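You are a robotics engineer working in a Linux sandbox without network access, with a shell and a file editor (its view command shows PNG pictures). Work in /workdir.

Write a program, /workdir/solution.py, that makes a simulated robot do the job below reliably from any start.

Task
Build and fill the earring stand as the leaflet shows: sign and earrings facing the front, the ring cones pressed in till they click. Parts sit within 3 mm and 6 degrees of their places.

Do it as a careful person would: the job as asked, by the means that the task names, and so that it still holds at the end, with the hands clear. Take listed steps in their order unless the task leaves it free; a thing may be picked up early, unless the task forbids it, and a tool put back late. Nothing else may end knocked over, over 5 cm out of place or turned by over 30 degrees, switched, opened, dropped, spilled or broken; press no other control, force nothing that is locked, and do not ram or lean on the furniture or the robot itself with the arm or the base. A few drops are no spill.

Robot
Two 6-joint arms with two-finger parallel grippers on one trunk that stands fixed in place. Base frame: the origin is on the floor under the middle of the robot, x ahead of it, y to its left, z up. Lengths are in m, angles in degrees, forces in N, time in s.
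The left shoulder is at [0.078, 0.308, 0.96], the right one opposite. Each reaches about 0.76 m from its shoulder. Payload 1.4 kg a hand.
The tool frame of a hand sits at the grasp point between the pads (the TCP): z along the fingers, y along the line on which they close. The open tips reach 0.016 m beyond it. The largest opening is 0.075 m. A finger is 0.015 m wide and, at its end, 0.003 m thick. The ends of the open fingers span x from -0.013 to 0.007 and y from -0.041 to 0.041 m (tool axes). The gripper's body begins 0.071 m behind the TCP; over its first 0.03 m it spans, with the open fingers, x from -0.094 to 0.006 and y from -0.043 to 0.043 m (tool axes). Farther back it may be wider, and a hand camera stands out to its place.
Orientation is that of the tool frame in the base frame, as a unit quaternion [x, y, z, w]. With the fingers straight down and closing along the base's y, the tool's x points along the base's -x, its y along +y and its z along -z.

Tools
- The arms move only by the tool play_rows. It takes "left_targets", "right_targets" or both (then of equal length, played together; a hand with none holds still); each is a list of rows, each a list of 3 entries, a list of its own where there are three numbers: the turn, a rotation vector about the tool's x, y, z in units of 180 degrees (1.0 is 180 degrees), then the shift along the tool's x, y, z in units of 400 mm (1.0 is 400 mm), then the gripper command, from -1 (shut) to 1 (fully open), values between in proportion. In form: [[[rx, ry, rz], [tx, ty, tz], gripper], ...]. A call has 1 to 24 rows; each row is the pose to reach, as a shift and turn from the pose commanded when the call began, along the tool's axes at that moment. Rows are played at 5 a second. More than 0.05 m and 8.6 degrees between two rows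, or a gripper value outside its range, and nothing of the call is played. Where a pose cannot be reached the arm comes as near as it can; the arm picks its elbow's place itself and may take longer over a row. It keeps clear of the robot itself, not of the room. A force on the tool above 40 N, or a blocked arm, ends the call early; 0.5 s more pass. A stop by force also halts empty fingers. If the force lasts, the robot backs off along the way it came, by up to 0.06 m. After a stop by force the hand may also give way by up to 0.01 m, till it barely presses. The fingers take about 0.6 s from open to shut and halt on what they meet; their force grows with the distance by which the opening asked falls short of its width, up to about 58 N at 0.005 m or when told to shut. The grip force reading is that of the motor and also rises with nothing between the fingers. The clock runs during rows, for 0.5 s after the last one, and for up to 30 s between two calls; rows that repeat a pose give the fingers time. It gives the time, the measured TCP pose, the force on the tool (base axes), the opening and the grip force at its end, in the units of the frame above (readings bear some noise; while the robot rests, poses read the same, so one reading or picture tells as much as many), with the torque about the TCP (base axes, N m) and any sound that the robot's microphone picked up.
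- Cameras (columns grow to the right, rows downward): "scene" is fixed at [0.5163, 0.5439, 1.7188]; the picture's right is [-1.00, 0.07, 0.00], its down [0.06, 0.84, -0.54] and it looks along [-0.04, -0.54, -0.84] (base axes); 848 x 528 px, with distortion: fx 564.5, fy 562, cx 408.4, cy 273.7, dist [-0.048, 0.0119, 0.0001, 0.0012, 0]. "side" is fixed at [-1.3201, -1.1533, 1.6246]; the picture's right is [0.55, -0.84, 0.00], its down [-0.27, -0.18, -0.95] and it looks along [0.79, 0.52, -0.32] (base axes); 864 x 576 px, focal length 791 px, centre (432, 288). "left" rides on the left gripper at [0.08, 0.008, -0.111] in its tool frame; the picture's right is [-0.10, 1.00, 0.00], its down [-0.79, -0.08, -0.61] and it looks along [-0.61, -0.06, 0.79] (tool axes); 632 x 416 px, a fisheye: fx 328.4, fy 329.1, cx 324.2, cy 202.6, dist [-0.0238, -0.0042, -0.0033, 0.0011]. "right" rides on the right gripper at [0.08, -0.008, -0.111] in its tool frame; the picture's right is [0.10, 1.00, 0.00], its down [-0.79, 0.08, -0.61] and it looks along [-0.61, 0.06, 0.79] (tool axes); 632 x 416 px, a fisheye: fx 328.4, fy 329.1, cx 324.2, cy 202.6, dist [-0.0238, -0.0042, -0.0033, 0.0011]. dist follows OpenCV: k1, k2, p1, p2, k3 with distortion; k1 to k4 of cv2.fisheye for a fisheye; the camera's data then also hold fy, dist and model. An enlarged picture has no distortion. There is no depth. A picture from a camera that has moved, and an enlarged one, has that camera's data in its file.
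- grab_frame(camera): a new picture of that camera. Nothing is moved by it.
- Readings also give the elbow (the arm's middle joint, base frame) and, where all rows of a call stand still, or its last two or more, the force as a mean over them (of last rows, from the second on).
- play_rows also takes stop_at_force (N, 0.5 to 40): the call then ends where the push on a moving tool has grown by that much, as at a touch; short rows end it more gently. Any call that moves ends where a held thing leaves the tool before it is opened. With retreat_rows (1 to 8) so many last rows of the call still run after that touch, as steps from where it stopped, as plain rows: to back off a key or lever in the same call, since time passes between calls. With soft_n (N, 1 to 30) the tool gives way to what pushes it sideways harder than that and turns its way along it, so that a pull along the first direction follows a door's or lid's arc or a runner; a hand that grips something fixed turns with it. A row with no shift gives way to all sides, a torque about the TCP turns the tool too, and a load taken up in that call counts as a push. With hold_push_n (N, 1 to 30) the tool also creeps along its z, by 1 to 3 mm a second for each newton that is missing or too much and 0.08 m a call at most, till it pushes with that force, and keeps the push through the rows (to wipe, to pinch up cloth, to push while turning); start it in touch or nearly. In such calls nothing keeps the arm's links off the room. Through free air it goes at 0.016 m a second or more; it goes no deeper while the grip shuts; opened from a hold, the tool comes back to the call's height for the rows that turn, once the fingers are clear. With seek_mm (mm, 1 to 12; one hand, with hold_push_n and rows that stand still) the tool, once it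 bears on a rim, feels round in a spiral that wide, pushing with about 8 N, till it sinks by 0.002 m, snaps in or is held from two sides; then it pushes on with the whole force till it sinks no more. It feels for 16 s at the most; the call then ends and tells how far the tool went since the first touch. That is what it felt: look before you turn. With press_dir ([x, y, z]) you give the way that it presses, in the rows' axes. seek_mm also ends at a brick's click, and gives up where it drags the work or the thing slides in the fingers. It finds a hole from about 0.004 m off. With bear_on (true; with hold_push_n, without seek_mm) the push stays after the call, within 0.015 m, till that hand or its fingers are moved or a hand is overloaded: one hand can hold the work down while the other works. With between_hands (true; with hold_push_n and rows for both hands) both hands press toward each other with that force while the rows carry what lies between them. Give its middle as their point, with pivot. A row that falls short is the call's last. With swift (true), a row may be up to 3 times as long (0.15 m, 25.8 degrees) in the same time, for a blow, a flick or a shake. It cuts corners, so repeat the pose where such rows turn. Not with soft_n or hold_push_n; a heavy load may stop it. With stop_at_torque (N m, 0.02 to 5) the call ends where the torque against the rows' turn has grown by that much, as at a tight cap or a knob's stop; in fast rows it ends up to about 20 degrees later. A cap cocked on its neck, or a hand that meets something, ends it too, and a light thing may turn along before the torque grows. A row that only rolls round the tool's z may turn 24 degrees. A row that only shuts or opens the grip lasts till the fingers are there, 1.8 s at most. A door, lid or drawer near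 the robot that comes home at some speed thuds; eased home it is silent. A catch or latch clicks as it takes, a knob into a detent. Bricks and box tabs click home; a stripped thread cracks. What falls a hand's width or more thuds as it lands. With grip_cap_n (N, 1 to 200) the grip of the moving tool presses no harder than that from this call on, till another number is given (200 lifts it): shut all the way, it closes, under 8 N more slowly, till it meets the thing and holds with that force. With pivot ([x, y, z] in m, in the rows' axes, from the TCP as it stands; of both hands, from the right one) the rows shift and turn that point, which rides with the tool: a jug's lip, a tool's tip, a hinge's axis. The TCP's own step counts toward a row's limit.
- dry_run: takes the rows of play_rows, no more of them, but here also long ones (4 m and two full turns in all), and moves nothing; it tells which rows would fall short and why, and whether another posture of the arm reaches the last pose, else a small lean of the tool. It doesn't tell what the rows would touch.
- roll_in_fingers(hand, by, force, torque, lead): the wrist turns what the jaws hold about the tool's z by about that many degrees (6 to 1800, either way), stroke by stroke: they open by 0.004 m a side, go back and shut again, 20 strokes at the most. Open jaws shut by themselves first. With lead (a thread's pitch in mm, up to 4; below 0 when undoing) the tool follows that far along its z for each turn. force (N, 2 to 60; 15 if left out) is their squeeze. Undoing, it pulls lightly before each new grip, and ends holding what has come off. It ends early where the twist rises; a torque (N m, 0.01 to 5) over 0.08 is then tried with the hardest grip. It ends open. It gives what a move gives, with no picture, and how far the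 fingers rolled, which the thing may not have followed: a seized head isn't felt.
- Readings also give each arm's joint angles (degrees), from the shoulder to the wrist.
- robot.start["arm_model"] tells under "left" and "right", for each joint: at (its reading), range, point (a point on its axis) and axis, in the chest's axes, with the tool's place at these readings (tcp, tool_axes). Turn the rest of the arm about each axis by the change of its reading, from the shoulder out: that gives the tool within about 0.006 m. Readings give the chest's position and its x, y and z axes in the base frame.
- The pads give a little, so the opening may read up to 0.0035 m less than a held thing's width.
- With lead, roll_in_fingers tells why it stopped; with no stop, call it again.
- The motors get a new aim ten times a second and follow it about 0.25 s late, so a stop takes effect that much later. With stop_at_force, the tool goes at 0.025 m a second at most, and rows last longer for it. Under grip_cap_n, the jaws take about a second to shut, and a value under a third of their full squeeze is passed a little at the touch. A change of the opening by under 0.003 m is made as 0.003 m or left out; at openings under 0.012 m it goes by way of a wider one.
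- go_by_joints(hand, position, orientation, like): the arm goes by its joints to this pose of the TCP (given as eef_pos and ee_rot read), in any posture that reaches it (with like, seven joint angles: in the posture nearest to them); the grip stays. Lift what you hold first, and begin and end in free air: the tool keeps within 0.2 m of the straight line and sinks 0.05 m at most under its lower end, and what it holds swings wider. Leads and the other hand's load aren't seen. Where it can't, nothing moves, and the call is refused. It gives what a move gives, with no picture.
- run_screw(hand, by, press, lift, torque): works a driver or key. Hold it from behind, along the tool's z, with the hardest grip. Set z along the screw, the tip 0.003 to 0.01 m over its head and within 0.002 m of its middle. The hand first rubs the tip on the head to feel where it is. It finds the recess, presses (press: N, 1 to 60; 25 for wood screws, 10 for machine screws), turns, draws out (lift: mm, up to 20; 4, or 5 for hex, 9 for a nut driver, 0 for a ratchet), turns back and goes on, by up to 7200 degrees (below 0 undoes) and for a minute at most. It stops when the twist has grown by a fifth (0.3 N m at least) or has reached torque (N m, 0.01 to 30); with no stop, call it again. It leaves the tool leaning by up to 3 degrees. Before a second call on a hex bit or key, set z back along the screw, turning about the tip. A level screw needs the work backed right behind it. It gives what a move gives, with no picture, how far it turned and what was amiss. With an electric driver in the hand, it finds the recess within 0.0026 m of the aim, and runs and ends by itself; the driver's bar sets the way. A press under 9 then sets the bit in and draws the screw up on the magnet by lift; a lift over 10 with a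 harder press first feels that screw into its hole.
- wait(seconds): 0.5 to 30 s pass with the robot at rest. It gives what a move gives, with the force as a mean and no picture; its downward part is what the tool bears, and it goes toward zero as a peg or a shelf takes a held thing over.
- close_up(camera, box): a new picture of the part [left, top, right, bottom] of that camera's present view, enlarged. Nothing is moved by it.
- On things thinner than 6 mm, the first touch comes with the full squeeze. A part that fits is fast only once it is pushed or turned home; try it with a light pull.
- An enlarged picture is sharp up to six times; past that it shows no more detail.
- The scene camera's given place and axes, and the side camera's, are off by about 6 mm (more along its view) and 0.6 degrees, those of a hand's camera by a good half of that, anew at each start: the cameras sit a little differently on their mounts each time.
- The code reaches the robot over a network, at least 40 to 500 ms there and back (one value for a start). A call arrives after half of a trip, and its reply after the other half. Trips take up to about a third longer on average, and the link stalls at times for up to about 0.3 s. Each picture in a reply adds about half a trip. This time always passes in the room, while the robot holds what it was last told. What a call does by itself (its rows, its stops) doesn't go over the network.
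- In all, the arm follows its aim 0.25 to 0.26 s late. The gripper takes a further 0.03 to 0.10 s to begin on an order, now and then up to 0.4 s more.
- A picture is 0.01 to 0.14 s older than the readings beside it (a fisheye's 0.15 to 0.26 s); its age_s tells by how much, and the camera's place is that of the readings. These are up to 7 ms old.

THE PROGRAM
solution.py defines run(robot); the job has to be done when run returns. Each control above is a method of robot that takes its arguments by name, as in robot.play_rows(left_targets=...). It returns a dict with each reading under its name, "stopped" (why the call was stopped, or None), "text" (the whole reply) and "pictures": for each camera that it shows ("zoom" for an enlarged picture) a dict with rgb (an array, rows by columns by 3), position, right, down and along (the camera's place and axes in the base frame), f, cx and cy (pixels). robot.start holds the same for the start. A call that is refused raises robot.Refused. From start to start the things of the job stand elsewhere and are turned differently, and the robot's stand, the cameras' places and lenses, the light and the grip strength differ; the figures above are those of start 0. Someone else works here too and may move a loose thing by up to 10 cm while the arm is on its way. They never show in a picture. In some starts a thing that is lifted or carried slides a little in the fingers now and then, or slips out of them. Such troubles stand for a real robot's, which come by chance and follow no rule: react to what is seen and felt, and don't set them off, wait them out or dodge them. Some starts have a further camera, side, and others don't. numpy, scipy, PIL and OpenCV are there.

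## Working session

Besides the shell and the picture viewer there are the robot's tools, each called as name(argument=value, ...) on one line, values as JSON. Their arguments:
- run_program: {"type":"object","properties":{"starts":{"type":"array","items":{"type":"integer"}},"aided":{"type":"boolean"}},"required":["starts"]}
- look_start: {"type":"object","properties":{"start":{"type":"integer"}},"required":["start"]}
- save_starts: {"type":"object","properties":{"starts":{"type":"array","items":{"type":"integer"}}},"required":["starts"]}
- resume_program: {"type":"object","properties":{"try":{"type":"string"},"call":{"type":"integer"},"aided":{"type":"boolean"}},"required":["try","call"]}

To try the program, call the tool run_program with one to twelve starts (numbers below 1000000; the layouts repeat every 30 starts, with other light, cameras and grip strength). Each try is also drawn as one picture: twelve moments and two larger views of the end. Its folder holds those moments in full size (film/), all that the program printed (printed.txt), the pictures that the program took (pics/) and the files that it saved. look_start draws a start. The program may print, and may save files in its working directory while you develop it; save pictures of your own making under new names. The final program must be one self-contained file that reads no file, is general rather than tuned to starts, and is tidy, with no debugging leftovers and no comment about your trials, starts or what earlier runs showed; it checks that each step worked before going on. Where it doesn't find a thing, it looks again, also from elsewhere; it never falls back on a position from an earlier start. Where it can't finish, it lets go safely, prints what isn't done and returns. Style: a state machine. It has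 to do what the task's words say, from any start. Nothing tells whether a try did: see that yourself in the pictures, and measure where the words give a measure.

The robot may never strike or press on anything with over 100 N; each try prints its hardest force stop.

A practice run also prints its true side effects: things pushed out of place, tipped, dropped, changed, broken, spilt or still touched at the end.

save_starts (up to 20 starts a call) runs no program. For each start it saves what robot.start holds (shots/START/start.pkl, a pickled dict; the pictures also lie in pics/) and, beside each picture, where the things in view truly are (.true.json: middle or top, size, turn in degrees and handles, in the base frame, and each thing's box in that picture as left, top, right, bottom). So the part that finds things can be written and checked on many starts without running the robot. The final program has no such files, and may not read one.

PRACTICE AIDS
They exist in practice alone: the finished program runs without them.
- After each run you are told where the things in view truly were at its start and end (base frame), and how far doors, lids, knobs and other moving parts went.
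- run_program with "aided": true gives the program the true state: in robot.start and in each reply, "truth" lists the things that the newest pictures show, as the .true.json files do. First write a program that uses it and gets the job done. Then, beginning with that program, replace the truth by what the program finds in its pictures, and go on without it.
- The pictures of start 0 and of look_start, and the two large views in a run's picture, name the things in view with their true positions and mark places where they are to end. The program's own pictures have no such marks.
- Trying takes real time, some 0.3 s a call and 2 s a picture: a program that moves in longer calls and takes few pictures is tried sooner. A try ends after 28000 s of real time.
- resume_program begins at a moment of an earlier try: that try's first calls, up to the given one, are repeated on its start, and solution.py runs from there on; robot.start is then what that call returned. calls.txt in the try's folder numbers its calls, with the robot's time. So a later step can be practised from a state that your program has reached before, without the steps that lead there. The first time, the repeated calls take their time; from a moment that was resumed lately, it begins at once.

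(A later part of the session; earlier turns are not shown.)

```bash
cd /workdir; ls runs | tail -3; grep -v ' look' runs/020_start0/log.txt | cut -c1-260 | sed 's/  */ /g' | head -90
```

```text
019_start4
020_start0
020_start34
[12] ===== park rail left [ 0. -0.34 -0.94] [427. 375. 740.] [ 0. 0. 21.]
[18] hover [2.3 1.1 2.6] [0.3 0. 0.2]
[21] hover [-0.1 -0.7 -1.4] [-0. -0.1 -0.2]
[23] grip 15.0 [-1.4 -0.2 0.8] [-0.1 -0.2 -0.2]
[31] hover [ 1.1 -1.3 0.5] [ 0. -1.7 0.5]
[38] ===== park rail right [ 0. 0.34 -0.94] [ 337. -300. 752.] [ 0. 0. 21.]
[45] hover [0.2 2. 4. ] [ 0. -0.5 0. ]
[47] grip 15.4 [-0.3 0.1 -0.4] [-0.1 0.3 -0.2]
[54] hover [0.1 0.7 0.6] [ 0.5 0.8 -0.2]
[61] ===== draw_base base left [ 0.42 0. -0.91] [420. -20. 771.] [-10. 113.2 8. ]
[69] hover [-0.6 -1.6 1.3] [ 0.1 -0.1 -0.6]
[72] hover [-0.1 1.9 -2. ] [ 0.1 0.6 -0. ]
[75] hover [-0.5 -0.6 0.3] [-0. -0.2 0. ]
[77] grip 23.4 [-0.1 0.2 -1.4] [0. 0.1 0.2]
[78] draw [10. -3.8 1.9] [-0.8 -1.4 -0. ]
[79] draw [12. -3.8 3.1] [-1.3 -2.5 1. ]
[80] draw [11.1 -1.1 2.8] [-0.9 -1.7 1.5]
[81] draw [9.4 1. 1.5] [-0.5 -0.7 1.8]
[82] draw [5.5 2.3 0.6] [-0.2 -0.2 2. ]
[83] draw [4.7 2.3 1.1] [-0.3 -0.2 1.2]
[84] draw [3. 1.7 1.2] [-0.2 -0.1 0.8]
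[85] draw [2.6 0.9 1.2] [-0.2 0.1 0.6]
[86] draw [ 2.4 -0.5 1. ] [-0.2 -0.2 0.6]
[87] draw [ 0.9 -2.3 0.8] [-0.2 -0.2 0. ]
[88] draw [ 0.6 -2. 0.6] [-0.2 -0.1 0. ]
[89] draw [-1.9 -1. 0.7] [-0.2 -0.1 -0.1]
[93] base [3.1 1.3 0. ] [0. 0. 1.]
[93] ===== fit_in cheek left [ 0.77 0. -0.64] [ 375.8 -117.6 771. ] [64. 0. 36.]
[99] hover [0.8 0.2 0.6] [ 0. -0.3 -0.2]
[101] grip 5.4 [-1.1 0.4 -0.5] [-0.1 -0. -0.1]
[110] hover [-2.9 -0.9 -2. ] [ 0.3 0.6 -0.5]
[113] hover [ 0.3 3. -2. ] [ 0. -0.3 0.4]
[116] hover [-1.8 -1. -0.5] [-0.2 0.9 0. ]
[119] hover [ 0.4 -0.6 0.7] [-0.3 -0.2 -0.1]
[134] [-7.1 -1.8 7.7] [-4.7 -0.8 5.9] [-3.7 -0.1 2.5] [-3.6 0.6 0.8] [-3.7 1.4 1.4] [-3. 0.8 1.5] [-2.4 1. 1.7] [-1.9 1.6 1.8] [-2.1 0.3 -0.5] [-3. -0.4 -0.9]
 pressed [-1.3 0.5 0.9] [ 0.3 0.5 -0.7]
[139] final [0.2 0.4 0.1] [ 0.1 -0. -0.2]
[139] ===== fit_in cheek left [ 0.67 0. -0.74] [372.3 78.7 771.7] [64. 0. 36.]
[146] hover [ 2.2 -1.2 2.2] [ 0. -0.5 -0.2]
[149] hover [-0.4 0.2 1.6] [-0.1 0.1 0.1]
[151] grip 5.1 [-0.8 0.6 -1.7] [-0.1 -0. 0. ]
[160] hover [-3.9 1.5 -4. ] [ 0.5 0.7 -0.2]
[163] hover [-0.3 0.2 -2.1] [-0.2 0.3 -0.2]
[178] [-2.4 -4.5 14.6] [-1.7 -1.1 14.2] [-7.4 2.3 9.1] [-7.3 2.7 6.7] [-7.5 2.4 6. ] [-4.8 0.8 6.6] [1.5 1.4 4.3] [2.1 1.5 4.3] [1.7 1. 1.8] [ 0.4 -0.6 1.5]
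 pressed [1.7 0.1 2.3] [ 0.5 -0.2 0.2]
[183] final [-0.1 0. -0.1] [-0.2 -0. 0.1]
[183] ===== fit_in rail left [ 0. -0.5 -0.87] [466.9 -17.8 838.3] [ 0. 0. 21.]
[189] hover [2.8 1.2 3.7] [-0.1 -0.6 -0. ]
[192] hover [-0.8 -1. 0.2] [ 0.2 0. -0. ]
[194] grip 15.4 [-0.7 1. -1.3] [-0. 0.1 0.1]
[204] hover [ 0.7 1. -4.7] [0.1 0.2 0.2]
[219] [ 2.3 -3.6 10.6] [ 1.3 -3.8 10.4] [-0.4 -3.8 10.5] [-4.4 -3.6 5.6] [-4. -4.8 4.6] [-1.3 1.7 4.5] [-0.8 6.3 4. ] [-0.8 10.4 -0.4] [-1.2 7.9 -0.3] [-1.1 2.5 0. ]
 pressed [0.1 1.9 1. ] [0.2 0.3 0. ]
[224] final [ 0.1 0.8 -0.1] [-0.1 -0. 0. ]
[224] ===== fit_in rail right [ 0. 0.34 -0.94] [429.8 -18.3 810.6] [ 0. 0. 21.]
[232] hover [0.4 0.2 1.3] [ 0.1 -0.3 -0. ]
[234] grip 15.4 [-1. -0.5 -2.3] [ 0. -0.1 0.2]
[243] hover [-0.2 1.5 -3.2] [-0.3 0. -0. ]
[246] hover [-0.4 -2.2 -1.5] [-0.2 0.4 -0.4]
[249] hover [1.4 0.7 0.5] [0.2 0. 0.3]
[252] hover [-0.4 -0.3 0.4] [-0.1 0. -0.1]
[267] [ 2.2 -5.9 10.8] [ 0.9 -4.6 10.9] [-0.5 -4.4 11. ] [-5.3 -4.6 7.2] [-3.5 -5.7 5.3] [-3.2 -2.2 5.7] [-3.5 1.9 5.7] [-3.7 6.1 1.8] [-3.5 4.8 1.1] [-2.2 -0.5 0.6]
 pressed [-0.8 -0.2 1. ] [-0.4 0.4 -0.1]
[272] final [-0.6 1. 0.1] [-0.3 -0.2 -0.1]
[272] ===== fit_in rail right [ 0. 0.34 -0.94] [391.5 -18.9 782.4] [ 0. 0. 21.]
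[278] hover [0.2 0.1 1. ] [-0.2 -0.2 0.1]
[280] grip 15.4 [-0.4 0.6 -0.2] [0. 0.2 0.1]
[289] hover [-0.6 -0.1 0.4] [-0.4 0.3 0.1]
[304] [ 2.2 -6. 11.2] [ 0.7 -5. 11.1] [-0.5 -5.3 10.9] [-2.5 -5. 10.7] [-2.8 -6.4 5.2] [-2.9 -4.1 5.2] [-2.6 1.3 5.9] [-3.3 3.6 1.4] [-3. 2.2 0.3] [-1.5 -0.4 -0. ]
 pressed [-0.6 0.6 0.6] [-0.2 -0. -0. ]
[309] final [-0.6 1. 0.1] [-0.3 -0.6 -0.3]
[309] ===== fit_in sign left [ 0. -0.83 -0.56] [502.1 -16.6 905.6] [ 0. 0. 36.]
[317] hover [ 1.3 -2. 3.6] [ 0. -0.7 -0.3]
[319] grip 3.8 [-2.4 1.9 -2.6] [0. 0.6 0.1]
[329] hover [-0.4 -0.1 -3.2] [ 0.6 -0. 0.1]
[344] [ 3.5 -2.8 29.2] [ 1.4 -5. 29. ] [-1.2 -5. 28.9] [-13. 2.8 11. ] [-3.8 -1. 1.3] [-0.5 3.5 -1.9] [ 0.3 10.8 -2.2] [ 0.8 15.3 -2.3] [ 0.3 13.7 -1.2] [-1.7 4.2 -1.2]
 pressed [-0.2 1.1 0.7] [-0.3 0.1 -0.2]
[349] final [ 0.2 -0. 0.2] [-0.4 0. -0.7]
[349] ===== fit_in card right [ 0.67 0. -0.74] [469.7 -80.3 848.6] [-4. 0. 47.]
[357] hover [-0.3 3.5 -0.4] [0.5 0.1 0.3]
[360] hover [ 0.9 -3.3 0.3] [-0.4 0. -0.1]
[363] hover [ 0. -0.8 1.2] [-0.2 0. -0.1]
[365] grip 43.5 [-1.8 0.5 -2. ] [0.1 0. 0.2]
[375] hover [ 0.1 0.5 -2.3] [ 0.1 -0.2 -0.1]
[386] [-2.8 -0.1 11.2] [-2.2 0.1 11.3] [ 0.3 -1.1 10.8] [ 0.7 -1.1 8.7] [-0.2 -0.8 1.2] [-0.5 0.3 0.7]
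 pressed [0.1 0.3 0.6] [ 0.3 -0.2 0.6]
[391] final [-0.1 0.3 0.4] [-0.3 0.1 0.1]
[391] ===== fit_in card right [ 0.67 0. -0.74] [468.1 -18.1 849.4] [-4. 0. 47.]
[397] hover [-1.7 0.5 1.5] [ 0.2 -0.1 -0.1]
[399] grip 43.5 [-0.6 -1. -0.8] [0.1 0.1 0.5]
```

```bash
cd /workdir; ls; cat dev/core; wc -l src/*.py dev/*.py; cat dev/mk.sh; cat dev/e11.py
```

```text
__pycache__
bp.py
dev
mont.py
old
pics
runs
shots
solution.py
src
start0
summ.py
src/a_base.py src/b_shapes.py src/c_vision.py src/d_arm.py src/e_bench.py src/f_job.py
   138 src/a_base.py
   232 src/b_shapes.py
   146 src/b_shapes_dev.py
   256 src/c_vision.py
   164 src/d_arm.py
    20 src/d_screen.py
    64 src/dev.py
    19 src/devview.py
   224 src/e_bench.py
    30 src/exp_arm.py
   302 src/f_job.py
    13 dev/an6.py
    40 dev/ba.py
    49 dev/cal.py
     9 dev/calls.py
    23 dev/e1.py
    21 dev/e10.py
     2 dev/e11.py
    27 dev/e2.py
    26 dev/e3.py
    22 dev/e4.py
    29 dev/e5.py
    24 dev/e6.py
    18 dev/e7.py
    28 dev/e8.py
    21 dev/e9.py
     5 dev/ed.py
    35 dev/feas.py
    33 dev/fing.py
    35 dev/kin.py
    22 dev/lay.py
    15 dev/lib.py
     9 dev/show.py
    13 dev/stiff.py
  2114 total
#!/bin/bash
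# usage: mk.sh part... ; concatenates into solution.py
cd /workdir; cat "$@" > solution.py; python3 -m py_compile solution.py
Job.survey=true_survey
def experiment(robot): Job(robot).run()
```

```bash
cd /workdir; cat src/a_base.py src/b_shapes.py
```

```text
import math
from collections import namedtuple
from dataclasses import dataclass
from functools import cached_property, lru_cache

import cv2
import numpy as np
from scipy.spatial import ConvexHull
from scipy.spatial.transform import Rotation

MM = 0.001
DEG = math.pi / 180
EX, EY, EZ = np.eye(3)


def rot(vector):
    return cv2.Rodrigues(np.asarray(vector, float))[0]


def rotvec(matrix):
    sine = np.array([matrix[2, 1] - matrix[1, 2], matrix[0, 2] - matrix[2, 0], matrix[1, 0] - matrix[0, 1]]) / 2
    angle = math.atan2(np.linalg.norm(sine), (np.trace(matrix[:3, :3]) - 1) / 2)
    return sine / np.sinc(angle / math.pi) if angle < 3 else Rotation.from_matrix(matrix[:3, :3]).as_rotvec()


def pose(position=(0, 0, 0), rotation=None):
    result = np.eye(4)
    result[:3, 3] = position
    if rotation is not None:
        result[:3, :3] = rotation
    return result


def inv(frame):
    return pose(-frame[:3, :3].T @ frame[:3, 3], frame[:3, :3].T)


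def apply(frame, points):
    return np.asarray(points, float) @ frame[:3, :3].T + frame[:3, 3]


def shifted(frame, shift):
    return pose(frame[:3, 3] + shift, frame[:3, :3])


def blend(a, b, share):
    turn = rotvec(b[:3, :3] @ a[:3, :3].T)
    return pose(a[:3, 3] + share * (b[:3, 3] - a[:3, 3]), rot(share * turn) @ a[:3, :3])


def difference(a, b):
    """The shift and the turn that take pose b to pose a."""
    return np.r_[a[:3, 3] - b[:3, 3], rotvec(a[:3, :3] @ b[:3, :3].T)]


def gap(a, b):
    """Distance and angle between two poses."""
    return np.linalg.norm(difference(a, b).reshape(2, 3), axis=1)


def hand_turn(yaw=0.0, lean=0.0, tip=0.0):
    """Fingers down, turned about the vertical, leaned about the closing line and tipped sideways (degrees)."""
    return rot(EZ * yaw * DEG) @ rot(EX * tip * DEG) @ rot(-EY * lean * DEG) @ np.diag([-1.0, 1.0, -1.0])


def raised(frame, height):
    return shifted(frame, height * MM * EZ)


def at(x=0.0, y=0.0, z=0.0, rotation=None):
    """A pose from millimetres."""
    return pose(np.array([x, y, z]) * MM, rotation)


def turned(degrees, axis=EZ):
    return rot(axis * degrees * DEG)


class Trouble(Exception):
    """A step did not work out."""


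class Chain:
    """Kinematics of one arm, from the robot's own arm model."""

    JOINTS = [0, 1, 3, 4, 5, 6]
    BENT_ELBOW = 28 * DEG

    def __init__(self, model, chest):
        self.zero = np.array(model["at"])[self.JOINTS] * DEG
        self.limits = np.array(model["range"])[self.JOINTS].T * DEG
        self.limits[0, 2] = self.BENT_ELBOW
        self.points = apply(chest, np.array(model["point"])[self.JOINTS])
        axes = np.array(model["axis"])[self.JOINTS] @ chest[:3, :3].T
        self.axes = axes / np.linalg.norm(axes, axis=1, keepdims=True)
        tool = Rotation.from_matrix(np.array(model["tool_axes"]).T).as_matrix()
        self.tool = chest @ pose(model["tcp"], tool)

    def jacobian(self, angles):
        """The tool's pose, and how each joint shifts and turns it."""
        rotation, origin = np.eye(3), np.zeros(3)
        points, axes = np.empty((6, 3)), np.empty((6, 3))
        for i in range(6):
            points[i], axes[i] = rotation @ self.points[i] + origin, rotation @ self.axes[i]
            rotation = rotation @ rot(self.axes[i] * (angles[i] - self.zero[i]))
            origin = points[i] - rotation @ self.points[i]
        tool = pose(origin, rotation) @ self.tool
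        return tool, np.vstack([np.cross(axes, tool[:3, 3] - points).T, axes.T])

    def forward(self, angles):
        return self.jacobian(angles)[0]

    def solve(self, target, seed):
        """Joint angles that bring the tool to a pose or near it; of the joints' ranges only the elbow's is kept."""
        angles = np.array(seed, float)
        for _ in range(25):
            tool, jacobian = self.jacobian(angles)
            error = difference(target, tool)
            if np.abs(error).max() < 1e-5:
                break
            step = np.linalg.solve(jacobian.T @ jacobian + 2e-5 * np.eye(6), jacobian.T @ error)
            if angles[2] <= self.BENT_ELBOW and step[2] < 0:
                jacobian[:, 2] = 0
                step = np.linalg.solve(jacobian.T @ jacobian + 2e-5 * np.eye(6), jacobian.T @ error)
            angles += step * min(1.0, 0.4 / (np.abs(step).max() + 1e-9))
            angles[2] = max(angles[2], self.BENT_ELBOW)
        return (angles + math.pi) % (2 * math.pi) - math.pi

    def posture(self, target):
        """The joint angles for a pose, with the elbow up."""
        bearing = math.atan2(*(target[:3, 3] - self.points[0])[1::-1])
        seed = np.array([bearing, 15 * DEG, 110 * DEG, 35 * DEG, 90 * DEG, 0])
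        seed[5] = rotvec(inv(self.forward(seed)) @ target)[2]
        return self.solve(target, seed)

    def margin(self, angles):
        """How far the nearest joint is from its end; an elbow that is nearly straight counts as nearer."""
        return np.minimum((angles - self.limits[0]) / [1, 1, 4.5, 1, 1, 1], self.limits[1] - angles).min()


# ---------------------------------------------------------------- the kit's shapes (mm)


class Shape:
    """Straight edges to look for, and boxes that hide what lies behind them. Built in mm."""

    hides_itself = True

    def __init__(self):
        self.edges, self.dark, self.boxes = np.zeros((0, 2, 3)), np.zeros((0, 3)), []

    def outline(self, eye):
        return self.edges, self.dark

    def lines(self, starts, ends, dark=0.0):
        self.edges = np.concatenate([self.edges, np.stack([starts, ends], 1) * MM])
        self.dark = np.concatenate([self.dark, np.broadcast_to(dark, (len(starts), 3))])
        return self

    def solid(self, low, high):
        self.boxes.append(((np.array(low) + 0.04) * MM, (np.array(high) - 0.04) * MM))
        return self

    def chain(self, corners):
        corners = np.array(corners, float)
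        return self.lines(corners[:-1], corners[1:])

    def prism(self, corners, depth):
        corners = np.array(corners, float)
        following = np.roll(corners, -1, 0)
        return self.lines(corners, following).lines(corners + depth, following + depth).lines(corners, corners + depth)

    def block(self, x0, x1, y0, y1, z0, z1):
        self.prism([(x0, y0, z0), (x1, y0, z0), (x1, y1, z0), (x0, y1, z0)], (z1 - z0) * EZ)
        return self.solid((x0, y0, z0), (x1, y1, z1))

    def opening(self, corners):
        """The rim of a dark slot or hole."""
        corners = np.array(corners, float)
        following = np.roll(corners, -1, 0)
        return self.lines(corners, following, corners.mean(0) - (corners + following) / 2)

    def slot(self, x, y, z, half_x, half_y):
        return self.opening([(x + i * half_x, y + j * half_y, z) for i, j in ((-1, -1), (1, -1), (1, 1), (-1, 1))])

    def board(self, along, half, tops, bottoms):
        """A board cut in steps. tops and bottoms alternate places along it with the heights between them."""
        across = np.abs(np.cross(along, EZ)) * half
        sides = [[(side[i + j], side[i + 1]) for i in range(0, len(side) - 1, 2) for j in (0, 2)]
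                 for side in (tops, bottoms)]
        self.prism([s * along + z * EZ - across for s, z in sides[0] + sides[1][::-1]], 2 * across)
        cuts = sorted(set(tops[::2] + bottoms[::2]))
        for start, end in zip(cuts, cuts[1:]):
            top, bottom = (side[2 * np.searchsorted(side[::2], (start + end) / 2) - 1] for side in (tops, bottoms))
            self.solid(start * along - across + bottom * EZ, end * along + across + top * EZ)
        return self

    @cached_property
    def bounds(self):
        boxes = np.array(self.boxes)
        return boxes[:, 0].min(0), boxes[:, 1].max(0)

    @cached_property
    def points(self):
        return np.concatenate([box_points(low, high, 7 * MM) for low, high in self.boxes])

    def distance(self, points, limit):
        """How near the points come to the shape, up to a limit; below zero inside it."""
        low, high = self.bounds
        points = points[((points > low - limit) & (points < high + limit)).all(1)]
        if not len(points):
            return limit
        boxes = np.array(self.boxes)
        outside = np.maximum(boxes[:, 0] - points[:, None], points[:, None] - boxes[:, 1])
        return min(limit, (np.linalg.norm(np.maximum(outside, 0), axis=2) + np.minimum(outside.max(2), 0)).min())


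def box_points(low, high, pitch):
    """Points all over a box's surface."""
    axes = [np.linspace(a, b, max(2, math.ceil((b - a) / pitch) + 1)) for a, b in zip(low, high)]
    grid = np.stack(np.meshgrid(*axes), -1).reshape(-1, 3)
    return grid[(np.isclose(grid, low) | np.isclose(grid, high)).any(1)]


def circle(x, y, z, radius, count=16):
    angles = np.arange(count) * 2 * math.pi / count
    radius = radius * (1 + (math.pi / count) ** 2 / 3)
    return np.column_stack([x + radius * np.cos(angles), y + radius * np.sin(angles), np.full(count, z)])


class Turned(Shape):
    """A turned part, given by (height, radius) pairs; its outline depends on the eye's place."""

    hides_itself = False

    def __init__(self, profile):
        super().__init__()
        self.profile = np.array(profile, float)
        heights = np.linspace(0, self.profile[-1, 0], 6)
        for low, high in zip(heights, heights[1:]):
            radius = 0.9 * np.interp(low, *self.profile.T)
            self.solid((-radius, -radius, low), (radius, radius, high))

    def outline(self, eye):
        eye = eye / MM
        bearing, distance = math.atan2(eye[1], eye[0]), math.hypot(eye[0], eye[1])
        edges = []
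        for (z0, r0), (z1, r1) in zip(self.profile, self.profile[1:]):
            cosine = (r0 + (r1 - r0) * (eye[2] - z0) / (z1 - z0)) / distance
            width = math.acos(np.clip(cosine, -1, 1))
            if abs(cosine) < 1:
                for angle in (bearing - width, bearing + width):
                    edges.append([(r * math.cos(angle), r * math.sin(angle), z) for z, r in ((z0, r0), (z1, r1))])
        z, radius = self.profile[0]
        arc = [(radius * math.cos(a), radius * math.sin(a), z) for a in bearing + np.linspace(-1.4, 1.4, 11)]
        edges += zip(arc, arc[1:])
        return np.array(edges) * MM, np.zeros((len(edges), 3))


CHEEK_X, CHEEK_Y, TAB_DEPTH = -49, 98, 14
STEPS = [(17, 22), (55, 50), (93, 78)]
STEP_NOTCH, RAIL_NOTCH, RAIL_HEIGHT, RAIL_HALF = 6, 5, 22, 112.8
FORK, FORK_DEPTH, SIGN_NOTCH = (126, 165), 18, 12
CARD_PITCH, CARD_DEPTH = 62, 11
HOLE_X, HOLE_Y, PEG = -72, 85, 11
BASE_HEIGHT, HOLDER_HEIGHT, TRAY_HEIGHT = 19, 15, 12
STRIPS_X, STRIPS_Y = (-52.2, 2.8, 57.8), (-339, -267, -195)


def notched(half, width, depth):
    """The lower side of a board that is notched where it crosses the two cheeks."""
    return [-half, 0, -CHEEK_Y - width, depth, -CHEEK_Y + width, 0, CHEEK_Y - width, depth, CHEEK_Y + width, 0, half]


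def base_shape():
    shape = Shape().block(-95, 95, -125, 125, -BASE_HEIGHT, 0)
    for side in (-1, 1):
        shape.slot(15, side * CHEEK_Y, 0, 40.3, 3.3).opening(circle(HOLE_X, side * HOLE_Y, 0, 5.4))
    return shape


def cheek_shape():
    tops = [0]
    for (middle, height), end in zip(STEPS, (36, 74, 108)):
        tops += [height, middle - 8.5, height - STEP_NOTCH, middle + 8.5, height, end]
    tops += [FORK[1], FORK[0] - 3, FORK[1] - FORK_DEPTH, FORK[0] + 3, FORK[1], 140]
    return Shape().board(EX, 2.9, tops, [0, 0, 24, -TAB_DEPTH, 104, 0, 140])


def rail_shape():
    shape = Shape().board(EY, 7.95, [-RAIL_HALF, RAIL_HEIGHT, RAIL_HALF], notched(RAIL_HALF, 3.7, RAIL_NOTCH))
    for place in (-1, 0, 1):
        shape.slot(0, place * CARD_PITCH, RAIL_HEIGHT, 1.3, 22.6)
    return shape


def card_shape():
    shape = Shape().solid((-1, -22, 0), (1, 22, 56)).chain([(-1, -19, 56), (-1, 19, 56)])
    return shape.chain([(-1, y, z) for y, z in ((-22, 53), (-22, 3), (-20, 0), (20, 0), (22, 3), (22, 53))])


def tray_shape():
    """The tray with what is fixed to it: strips for the cards and the sign, a holder for cheeks and cones."""
    shape = Shape().solid((-207, -400, -TRAY_HEIGHT), (122, 400, -2))
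    for inset in (0, 5):
        x0, x1, y = -207 + inset, 122 - inset, 400 - inset
        shape.chain([(x0, -y, -1.7), (x1, -y, -1.7), (x1, y, -1.7), (x0, y, -1.7), (x0, -y, -1.7)])
    for x in STRIPS_X:
        shape.block(x - 8.1, x + 8.1, -369, -165, 0, HOLDER_HEIGHT)
        for y in STRIPS_Y:
            shape.slot(x, y, HOLDER_HEIGHT, 1.4, 23.1)
    return shape.block(-62.2, 73, 170, 325, 0, HOLDER_HEIGHT).block(-92, 88, 345, 365.3, 0, 13)


BASE, CHEEK, RAIL, CARD, TRAY = base_shape(), cheek_shape(), rail_shape(), card_shape(), tray_shape()
SIGN = Shape().board(EY, 2.4, [-115, 41.8, 115], notched(115, 3.5, SIGN_NOTCH))
CONE = Turned([(0, 13), (15, 13), (50, 3.1)])
TABLE = Shape().solid((-235, -900, -200), (600, 900, -TRAY_HEIGHT)).solid((170, -400, 0), (400, 400, 250))
TRUNK = Shape().solid((-90, -435, 760), (172, 435, 850)).solid((-45, -45, 850), (45, 45, 1700))
TRUNK.solid((20, 250, 850), (135, 365, 1250)).solid((20, -365, 850), (135, -250, 1250))


# ---------------------------------------------------------------- the hand's shape (mm, tool axes)

FINGER_BACK = np.array([(16, -4.5), (-17, -34), (-39, -61), (-47, -95), (-60, -96)])
FINGER_THICKNESS = np.array([(16, 1.6), (10, 3.1), (-13, 7.1), (-50, 23), (-60, 24)])
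FINGER_FRONT = 6.5
PALM = [((-97, -44, -86), (7, 44, -58)), ((-74, -29, -185), (-16, 29, -86)), ((66, -24, -134), (98, 24, -102)),
        ((-16, -14, -150), (80, 14, -120))]
PALM_POINTS = np.concatenate([box_points(low, high, 11) for low, high in PALM]) * MM


@lru_cache(maxsize=None)
def finger_points(opening):
    points = []
    for z in np.r_[np.linspace(16, -16, 9), np.linspace(-23, -58, 6)]:
        back, thickness = (np.interp(-z, -table[:, 0], table[:, 1]) for table in (FINGER_BACK, FINGER_THICKNESS))
        for x in np.linspace(FINGER_FRONT, back, min(10, 2 + int((FINGER_FRONT - back) / 5))):
            points += [(x, opening / 2, z), (x, opening / 2 + thickness, z)]
    return np.concatenate([points, np.array(points) * [1, -1, 1]]) * MM


def finger_outlines(opening):
    """The edges of the fingers that the hand's own camera sees against the background."""
    shape = Shape()
    for side in (1, -1):
        for edge in ([(6.5, 1.8, 15), (6.5, 3.1, 10), (6.5, 7.1, -13), (6.5, 20.6, -45)],
                     [(-5.4, 0.2, 15), (-16.1, 0.15, 3), (-34, 1.3, -17), (-45, 2.5, -26)]):
            shape.chain((np.array(edge) + EY * opening / 2) * [1, side, 1])
    return shape


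def hand_screen(tool_in_camera, opening):
    """A test for points (in the camera's frame) that the camera's own gripper hides."""
    fingers = finger_points(round(opening))
    pieces = [box_points((-97, -50, -86), (8, 50, -56), 200) * MM]
    for side in (1, -1):
        finger = fingers[side * fingers[:, 1] >= 0]
        pieces += [finger[finger[:, 2] > -17 * MM], finger[finger[:, 2] < -11 * MM]]
    hulls = [ConvexHull(apply(tool_in_camera, points)).equations for points in pieces]

    def screen(points):
        result = np.zeros(len(points), bool)
        for planes in hulls:
            rate = points @ planes[:, :3].T + 1e-12
            share = (1.3 * MM - planes[:, 3]) / rate
            result |= np.where(rate < 0, share, 0).max(1) < np.where(rate > 0, share, 1).min(1)
        return result

    return screen
```

```bash
cd /workdir; cat src/c_vision.py
```

```text
# ---------------------------------------------------------------- vision


class View:
    """One picture with its lens."""

    def __init__(self, picture):
        axes = np.array([picture["right"], picture["down"], picture["along"]]).T
        self.frame = pose(picture["position"], Rotation.from_matrix(axes).as_matrix())
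        self.focal = np.array([picture["f"], picture.get("fy", picture["f"])])
        self.centre = np.array([picture["cx"], picture["cy"]]) - 0.5
        self.model = picture.get("model")
        self.dist = picture.get("dist")
        self.rgb = np.asarray(picture["rgb"], np.float32)
        self.size = np.array(self.rgb.shape[1::-1])
        self.tone = cv2.GaussianBlur(self.rgb, (0, 0), 0.7) + 20

    def project(self, points):
        """Pixels of points given in the camera's frame."""
        flat = points[..., :2] / np.maximum(points[..., 2:], 1e-3)
        r2 = (flat ** 2).sum(-1, keepdims=True)
        if self.model == "fisheye":
            r = np.sqrt(r2) + 1e-9
            angle = np.arctan(r)
            flat = flat * angle * np.polyval(np.r_[self.dist[::-1], 1], angle ** 2) / r
        elif self.model == "radial":
            k1, k2, p1, p2, k3 = self.dist
            r2 = np.minimum(r2, 1.5)
            x, y = flat[..., :1], flat[..., 1:]
            skew = np.concatenate([2 * p1 * x * y + p2 * (r2 + 2 * x * x), p1 * (r2 + 2 * y * y) + 2 * p2 * x * y], -1)
            flat = flat * (1 + r2 * (k1 + r2 * (k2 + r2 * k3))) + skew
        return flat * self.focal + self.centre

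    def shows(self, points, border=3):
        pixels = self.project(points)
        inside = ((pixels > border) & (pixels < self.size - 1 - border)).all(-1)
        return inside & (points[..., 2] > 0.5 * np.linalg.norm(points, axis=-1))

    def sample(self, image, pixels):
        flat = pixels.reshape(len(pixels), -1, 2).astype(np.float32)
        values = cv2.remap(image, flat, None, cv2.INTER_LINEAR, borderMode=cv2.BORDER_REPLICATE)
        return values.reshape(pixels.shape[:-1] + image.shape[2:])


def spread(shift=(0, 0, 0), turn=(0, 0, 0), about=(0, 0, 0)):
    """How far a pose may be off, in mm and degrees: one column for each free motion."""
    matrix = np.diag(np.r_[np.array(shift) * MM, np.array(turn) * DEG])
    matrix[:3, 3:] = np.cross(about, matrix[3:, 3:].T).T
    return matrix[:, np.abs(matrix).sum(0) > 0]


def carried(motions, frame):
    """The same motions, given in the axes of a frame that rides along."""
    shifts = motions[:3] + np.cross(motions[3:].T, frame[:3, 3]).T
    return np.vstack([frame[:3, :3].T @ shifts, frame[:3, :3].T @ motions[3:]])


class Body:
    """A shape with a pose in its parent's frame (the robot's without one) and the doubt about that pose."""

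    def __init__(self, shape, local, parent=None, doubt=None):
        self.shape, self.local, self.parent = shape, local, parent
        self.doubt = spread() if doubt is None else doubt

    @property
    def frame(self):
        return self.local if self.parent is None else self.parent.frame @ self.local

    def lineage(self):
        return [self] + ([] if self.parent is None else self.parent.lineage())


def nudged(frame, motion):
    return frame @ pose(motion[:3], rot(motion[3:]))


def hidden(points, eye, body):
    """Which points the body hides from the eye."""
    to_body = inv(body.frame)
    starts = apply(to_body, points)
    rays = apply(to_body, eye) - starts
    scale = 1 / np.where(np.abs(rays) < 1e-9, 1e-9, rays)
    result = np.zeros(len(points), bool)
    for low, high in body.shape.boxes:
        a, b = (low - starts) * scale, (high - starts) * scale
        result |= np.maximum(np.minimum(a, b).max(1), 0) < np.minimum(np.maximum(a, b).min(1), 1)
    return result


class Marks:
    """Points on the model edges that a view shows, each with the picture's edges found beside it."""

    CANDIDATES = 5

    def __init__(self, view, camera, bodies, screen, pitch):
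        self.view, self.camera = view, camera
        eye, to_camera = camera.frame[:3, 3], inv(camera.frame)
        ends, owners, dark = [], [], []
        for index, body in enumerate(bodies):
            edges, sides = body.shape.outline(apply(inv(body.frame), eye))
            ends.append(apply(body.frame, edges))
            dark.append(sides @ body.frame[:3, :3].T)
            owners.append(np.full(len(edges), index))
        ends, owners, dark = np.concatenate(ends), np.concatenate(owners), np.concatenate(dark)
        rays = ends - eye
        rays /= np.linalg.norm(rays, axis=2, keepdims=True)
        lengths = np.linalg.norm(rays[:, 0] - rays[:, 1], axis=1) * view.focal[0]
        counts = np.where(lengths > 4, np.maximum(1, lengths // pitch), 0).astype(int)
        edge = np.repeat(np.arange(len(ends)), counts)
        share = (np.arange(len(edge)) - np.repeat(np.cumsum(counts) - counts, counts) + 0.5) / counts[edge]
        points = ends[edge, 0] + share[:, None] * (ends[edge, 1] - ends[edge, 0])
        seen = apply(to_camera, points)
        keep = view.shows(seen) & ~screen(seen)
        edge, share, points = edge[keep], share[keep], points[keep]
        keep = np.ones(len(edge), bool)
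        for index, body in enumerate(bodies):
            tested = keep & ((owners[edge] != index) | body.shape.hides_itself)
            keep[tested] = ~hidden(points[tested], eye, body)
        self.edge, self.share, self.points = edge[keep], share[keep], points[keep]
        self.owner = owners[self.edge]
        along = (ends[self.edge, 1] - ends[self.edge, 0]) @ to_camera[:3, :3].T
        seen = apply(to_camera, self.points)
        self.pixels = view.project(seen)
        slope = np.stack([view.project(seen + 1e-5 * axis) - self.pixels for axis in np.eye(3)], -1) / 1e-5
        self.tangent = np.einsum("nij,nj->ni", slope, along)
        self.tangent /= np.linalg.norm(self.tangent, axis=1, keepdims=True) + 1e-12
        self.normal = self.tangent[:, ::-1] * [1, -1]
        self.gain = np.einsum("ni,nij->nj", self.normal, slope) @ to_camera[:3, :3]
        self.polarity = np.sign(np.einsum("ni,ni->n", self.gain, dark[self.edge]))
        crowd = np.bincount(self.edge, minlength=1)[self.edge]
        self.noise = np.sqrt(0.5 ** 2 + crowd * (0.12 ** 2 + (0.1 * MM) ** 2 * (self.gain ** 2).sum(1)))

    def slopes(self, node, bodies):
        """How the marks move across their edges with each free motion of one node."""
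        moved = np.array([node in body.lineage() for body in bodies], float) - (node in self.camera.lineage())
        frame = node.frame
        gain = self.gain @ frame[:3, :3]
        arms = apply(inv(frame), self.points)
        return moved[self.owner, None] * (np.hstack([gain, np.cross(arms, gain)]) @ node.doubt)

    def search(self, reach):
        """Offsets and strengths of the sharpest colour steps within reach of each mark."""
        radius = int(reach.max()) + 4
        steps = np.arange(-radius, radius + 1)
        grid = (self.pixels[:, None, None] + steps[None, :, None, None] * self.normal[:, None, None]
                + np.linspace(-2.4, 2.4, 5)[None, None, :, None] * self.tangent[:, None, None])
        profile = self.view.sample(self.view.tone, grid).mean(2)
        change = np.gradient(profile, axis=1)
        light = change.mean(2)
        strength = np.sqrt(light ** 2 + 1.5 * ((change - light[..., None]) ** 2).mean(2))
        strength *= np.where(light * self.polarity[:, None] > 0, 0.15, 1.0)
        left, middle, right = strength[:, 2:-4], strength[:, 3:-3], strength[:, 4:-2]
        sharp = (middle - 0.8 * np.minimum(strength[:, :-6], strength[:, 6:])) / profile[:, 3:-3].mean(2) - 0.003
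        offsets = steps[3:-3] + 0.5 * (left - right) / np.minimum(left - 2 * middle + right, -1e-9)
        peak = (middle > left) & (middle >= right) & (sharp > 0) & (np.abs(steps[3:-3]) <= reach[:, None])
        value = np.where(peak, sharp / (np.abs(sharp) + 0.02), 0)
        best = np.argsort(-value * np.exp(-0.5 * (steps[3:-3] / reach[:, None]) ** 2), axis=1)[:, :self.CANDIDATES]
        return np.take_along_axis(np.where(peak, offsets, 0), best, 1), np.take_along_axis(value, best, 1)


class Fit:
    """Moves the camera and the bodies, within the doubt about each, till the model edges lie on the pictures'."""

    def __init__(self, views, camera, bodies, screen=None, rounds=3, starts=1500):
        self.views, self.camera, self.bodies = views, camera, bodies
        self.screen = screen or (lambda points: np.zeros(len(points), bool))
        nodes = camera.lineage() + [node for body in bodies for node in body.lineage()]
        self.nodes = [node for node in dict.fromkeys(nodes) if node.doubt.shape[1]]
        self.columns = np.cumsum([0] + [node.doubt.shape[1] for node in self.nodes])
        self.before = [(node.local, node.doubt) for node in self.nodes]
        self.state = np.zeros(self.columns[-1])
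        self.covariance = np.eye(len(self.state))
        self.random = np.random.default_rng(0)
        self.support = np.zeros(len(bodies))
        self.count = np.zeros(len(bodies), int)
        for index in range(rounds):
            if not self.improve(0.3 ** index, starts if index == 0 else starts // 8, index == rounds - 1):
                break

    def improve(self, share, starts, last):
        self.marks = [Marks(view, self.camera, self.bodies, self.screen, 8 if last else 14) for view in self.views]
        self.marks = [marks for marks in self.marks if len(marks.edge)]
        if not self.marks:
            return False
        slopes = [np.hstack([marks.slopes(node, self.bodies) for node in self.nodes]) for marks in self.marks]
        reach = [np.clip(3 * share * np.linalg.norm(slope, axis=1), 5, 90) for slope in slopes]
        found = [marks.search(limit) for marks, limit in zip(self.marks, reach)]
        self.offsets, self.values = (np.concatenate(part).astype(np.float32) for part in zip(*found))
        self.slope, reach = np.concatenate(slopes), np.concatenate(reach)
        self.noise = np.concatenate([marks.noise for marks in self.marks])
        step = self.best_step(share, starts, reach)
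        self.place(self.state + step)
        owner = np.concatenate([marks.owner for marks in self.marks])
        self.weight, self.target = self.match(step[None], 1.2)
        self.miss = self.target[0] - self.slope @ step
        self.count = np.bincount(owner, minlength=len(self.bodies))
        self.support = np.bincount(owner, self.weight[0], len(self.bodies)) / np.maximum(self.count, 1)
        weighted = self.slope * (self.weight[0] / self.noise ** 2)[:, None]
        self.covariance = np.linalg.inv(self.slope.T @ weighted + np.eye(len(step)))
        return True

    def match(self, steps, width, rows=slice(None)):
        """For each trial step: every mark's best picture edge, as a weight and an offset."""
        offsets = self.offsets[rows]
        miss = (offsets - (steps @ self.slope[rows].T).astype(np.float32)[..., None]) / np.reshape(width, (-1, 1))
        weights = self.values[rows] * np.exp(-0.5 * miss ** 2)
        best = weights.argmax(2)
        return weights.max(2), offsets[np.arange(len(offsets)), best]

    def merit(self, steps, width, rows=slice(None)):
        worth = self.noise[rows] ** -0.5
        agreement = self.match(steps, width, rows)[0] @ worth * (self.noise ** -0.5).sum() / worth.sum()
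        return agreement - 0.5 * ((self.state + steps) ** 2).sum(1)

    def best_step(self, share, starts, reach):
        """Tries many poses, lets the most promising ones settle on the edges, and keeps the best."""
        rows = self.random.permutation(len(reach))[:350]
        steps = share * self.random.standard_normal((starts, len(self.state)))
        steps[0] = 0
        ranks = np.argsort(-self.merit(steps, np.maximum(reach[rows] / 12, 1.5), rows))
        steps = steps[np.r_[0, ranks[:max(4, starts // 60)]]]
        for scale in (8, 8, 12, 12, 18, 25, 35, 50, 100, 100):
            steps = self.settle(steps, np.maximum(reach / scale, 1.3))
        steps = steps[[self.merit(steps, 1.3).argmax()]]
        for _ in range(4):
            steps = self.settle(steps, 1.0)
        return steps[0]

    def settle(self, steps, width):
        weights, targets = self.match(steps, width)
        weights = weights / (self.noise ** 2 + (np.asarray(width) - 1.0) ** 2)
        weighted = weights[:, None, :] * self.slope.T
        matrices = weighted @ self.slope + np.eye(len(self.state))
        return np.linalg.solve(matrices, weighted @ targets[..., None] - self.state[:, None])[..., 0]

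    def place(self, state):
        self.state = state
        for node, (local, doubt), first in zip(self.nodes, self.before, self.columns):
            node.local = nudged(local, doubt @ state[first:first + doubt.shape[1]])

    def undo(self):
        self.place(np.zeros_like(self.state))

    def doubt_about(self, node):
        """The covariance that is left about a node's pose."""
        first = self.columns[self.nodes.index(node)]
        block = slice(first, first + node.doubt.shape[1])
        return node.doubt @ self.covariance[block, block] @ node.doubt.T

    def agreement(self, *bodies):
        """How well the pictures bear out these bodies' edges (0 to 1), and how many marks that rests on."""
        chosen = [i for i, body in enumerate(self.bodies) if not bodies or body in bodies]
        count = self.count[chosen].sum()
        return (self.support[chosen] @ self.count[chosen]) / max(count, 1), count
```

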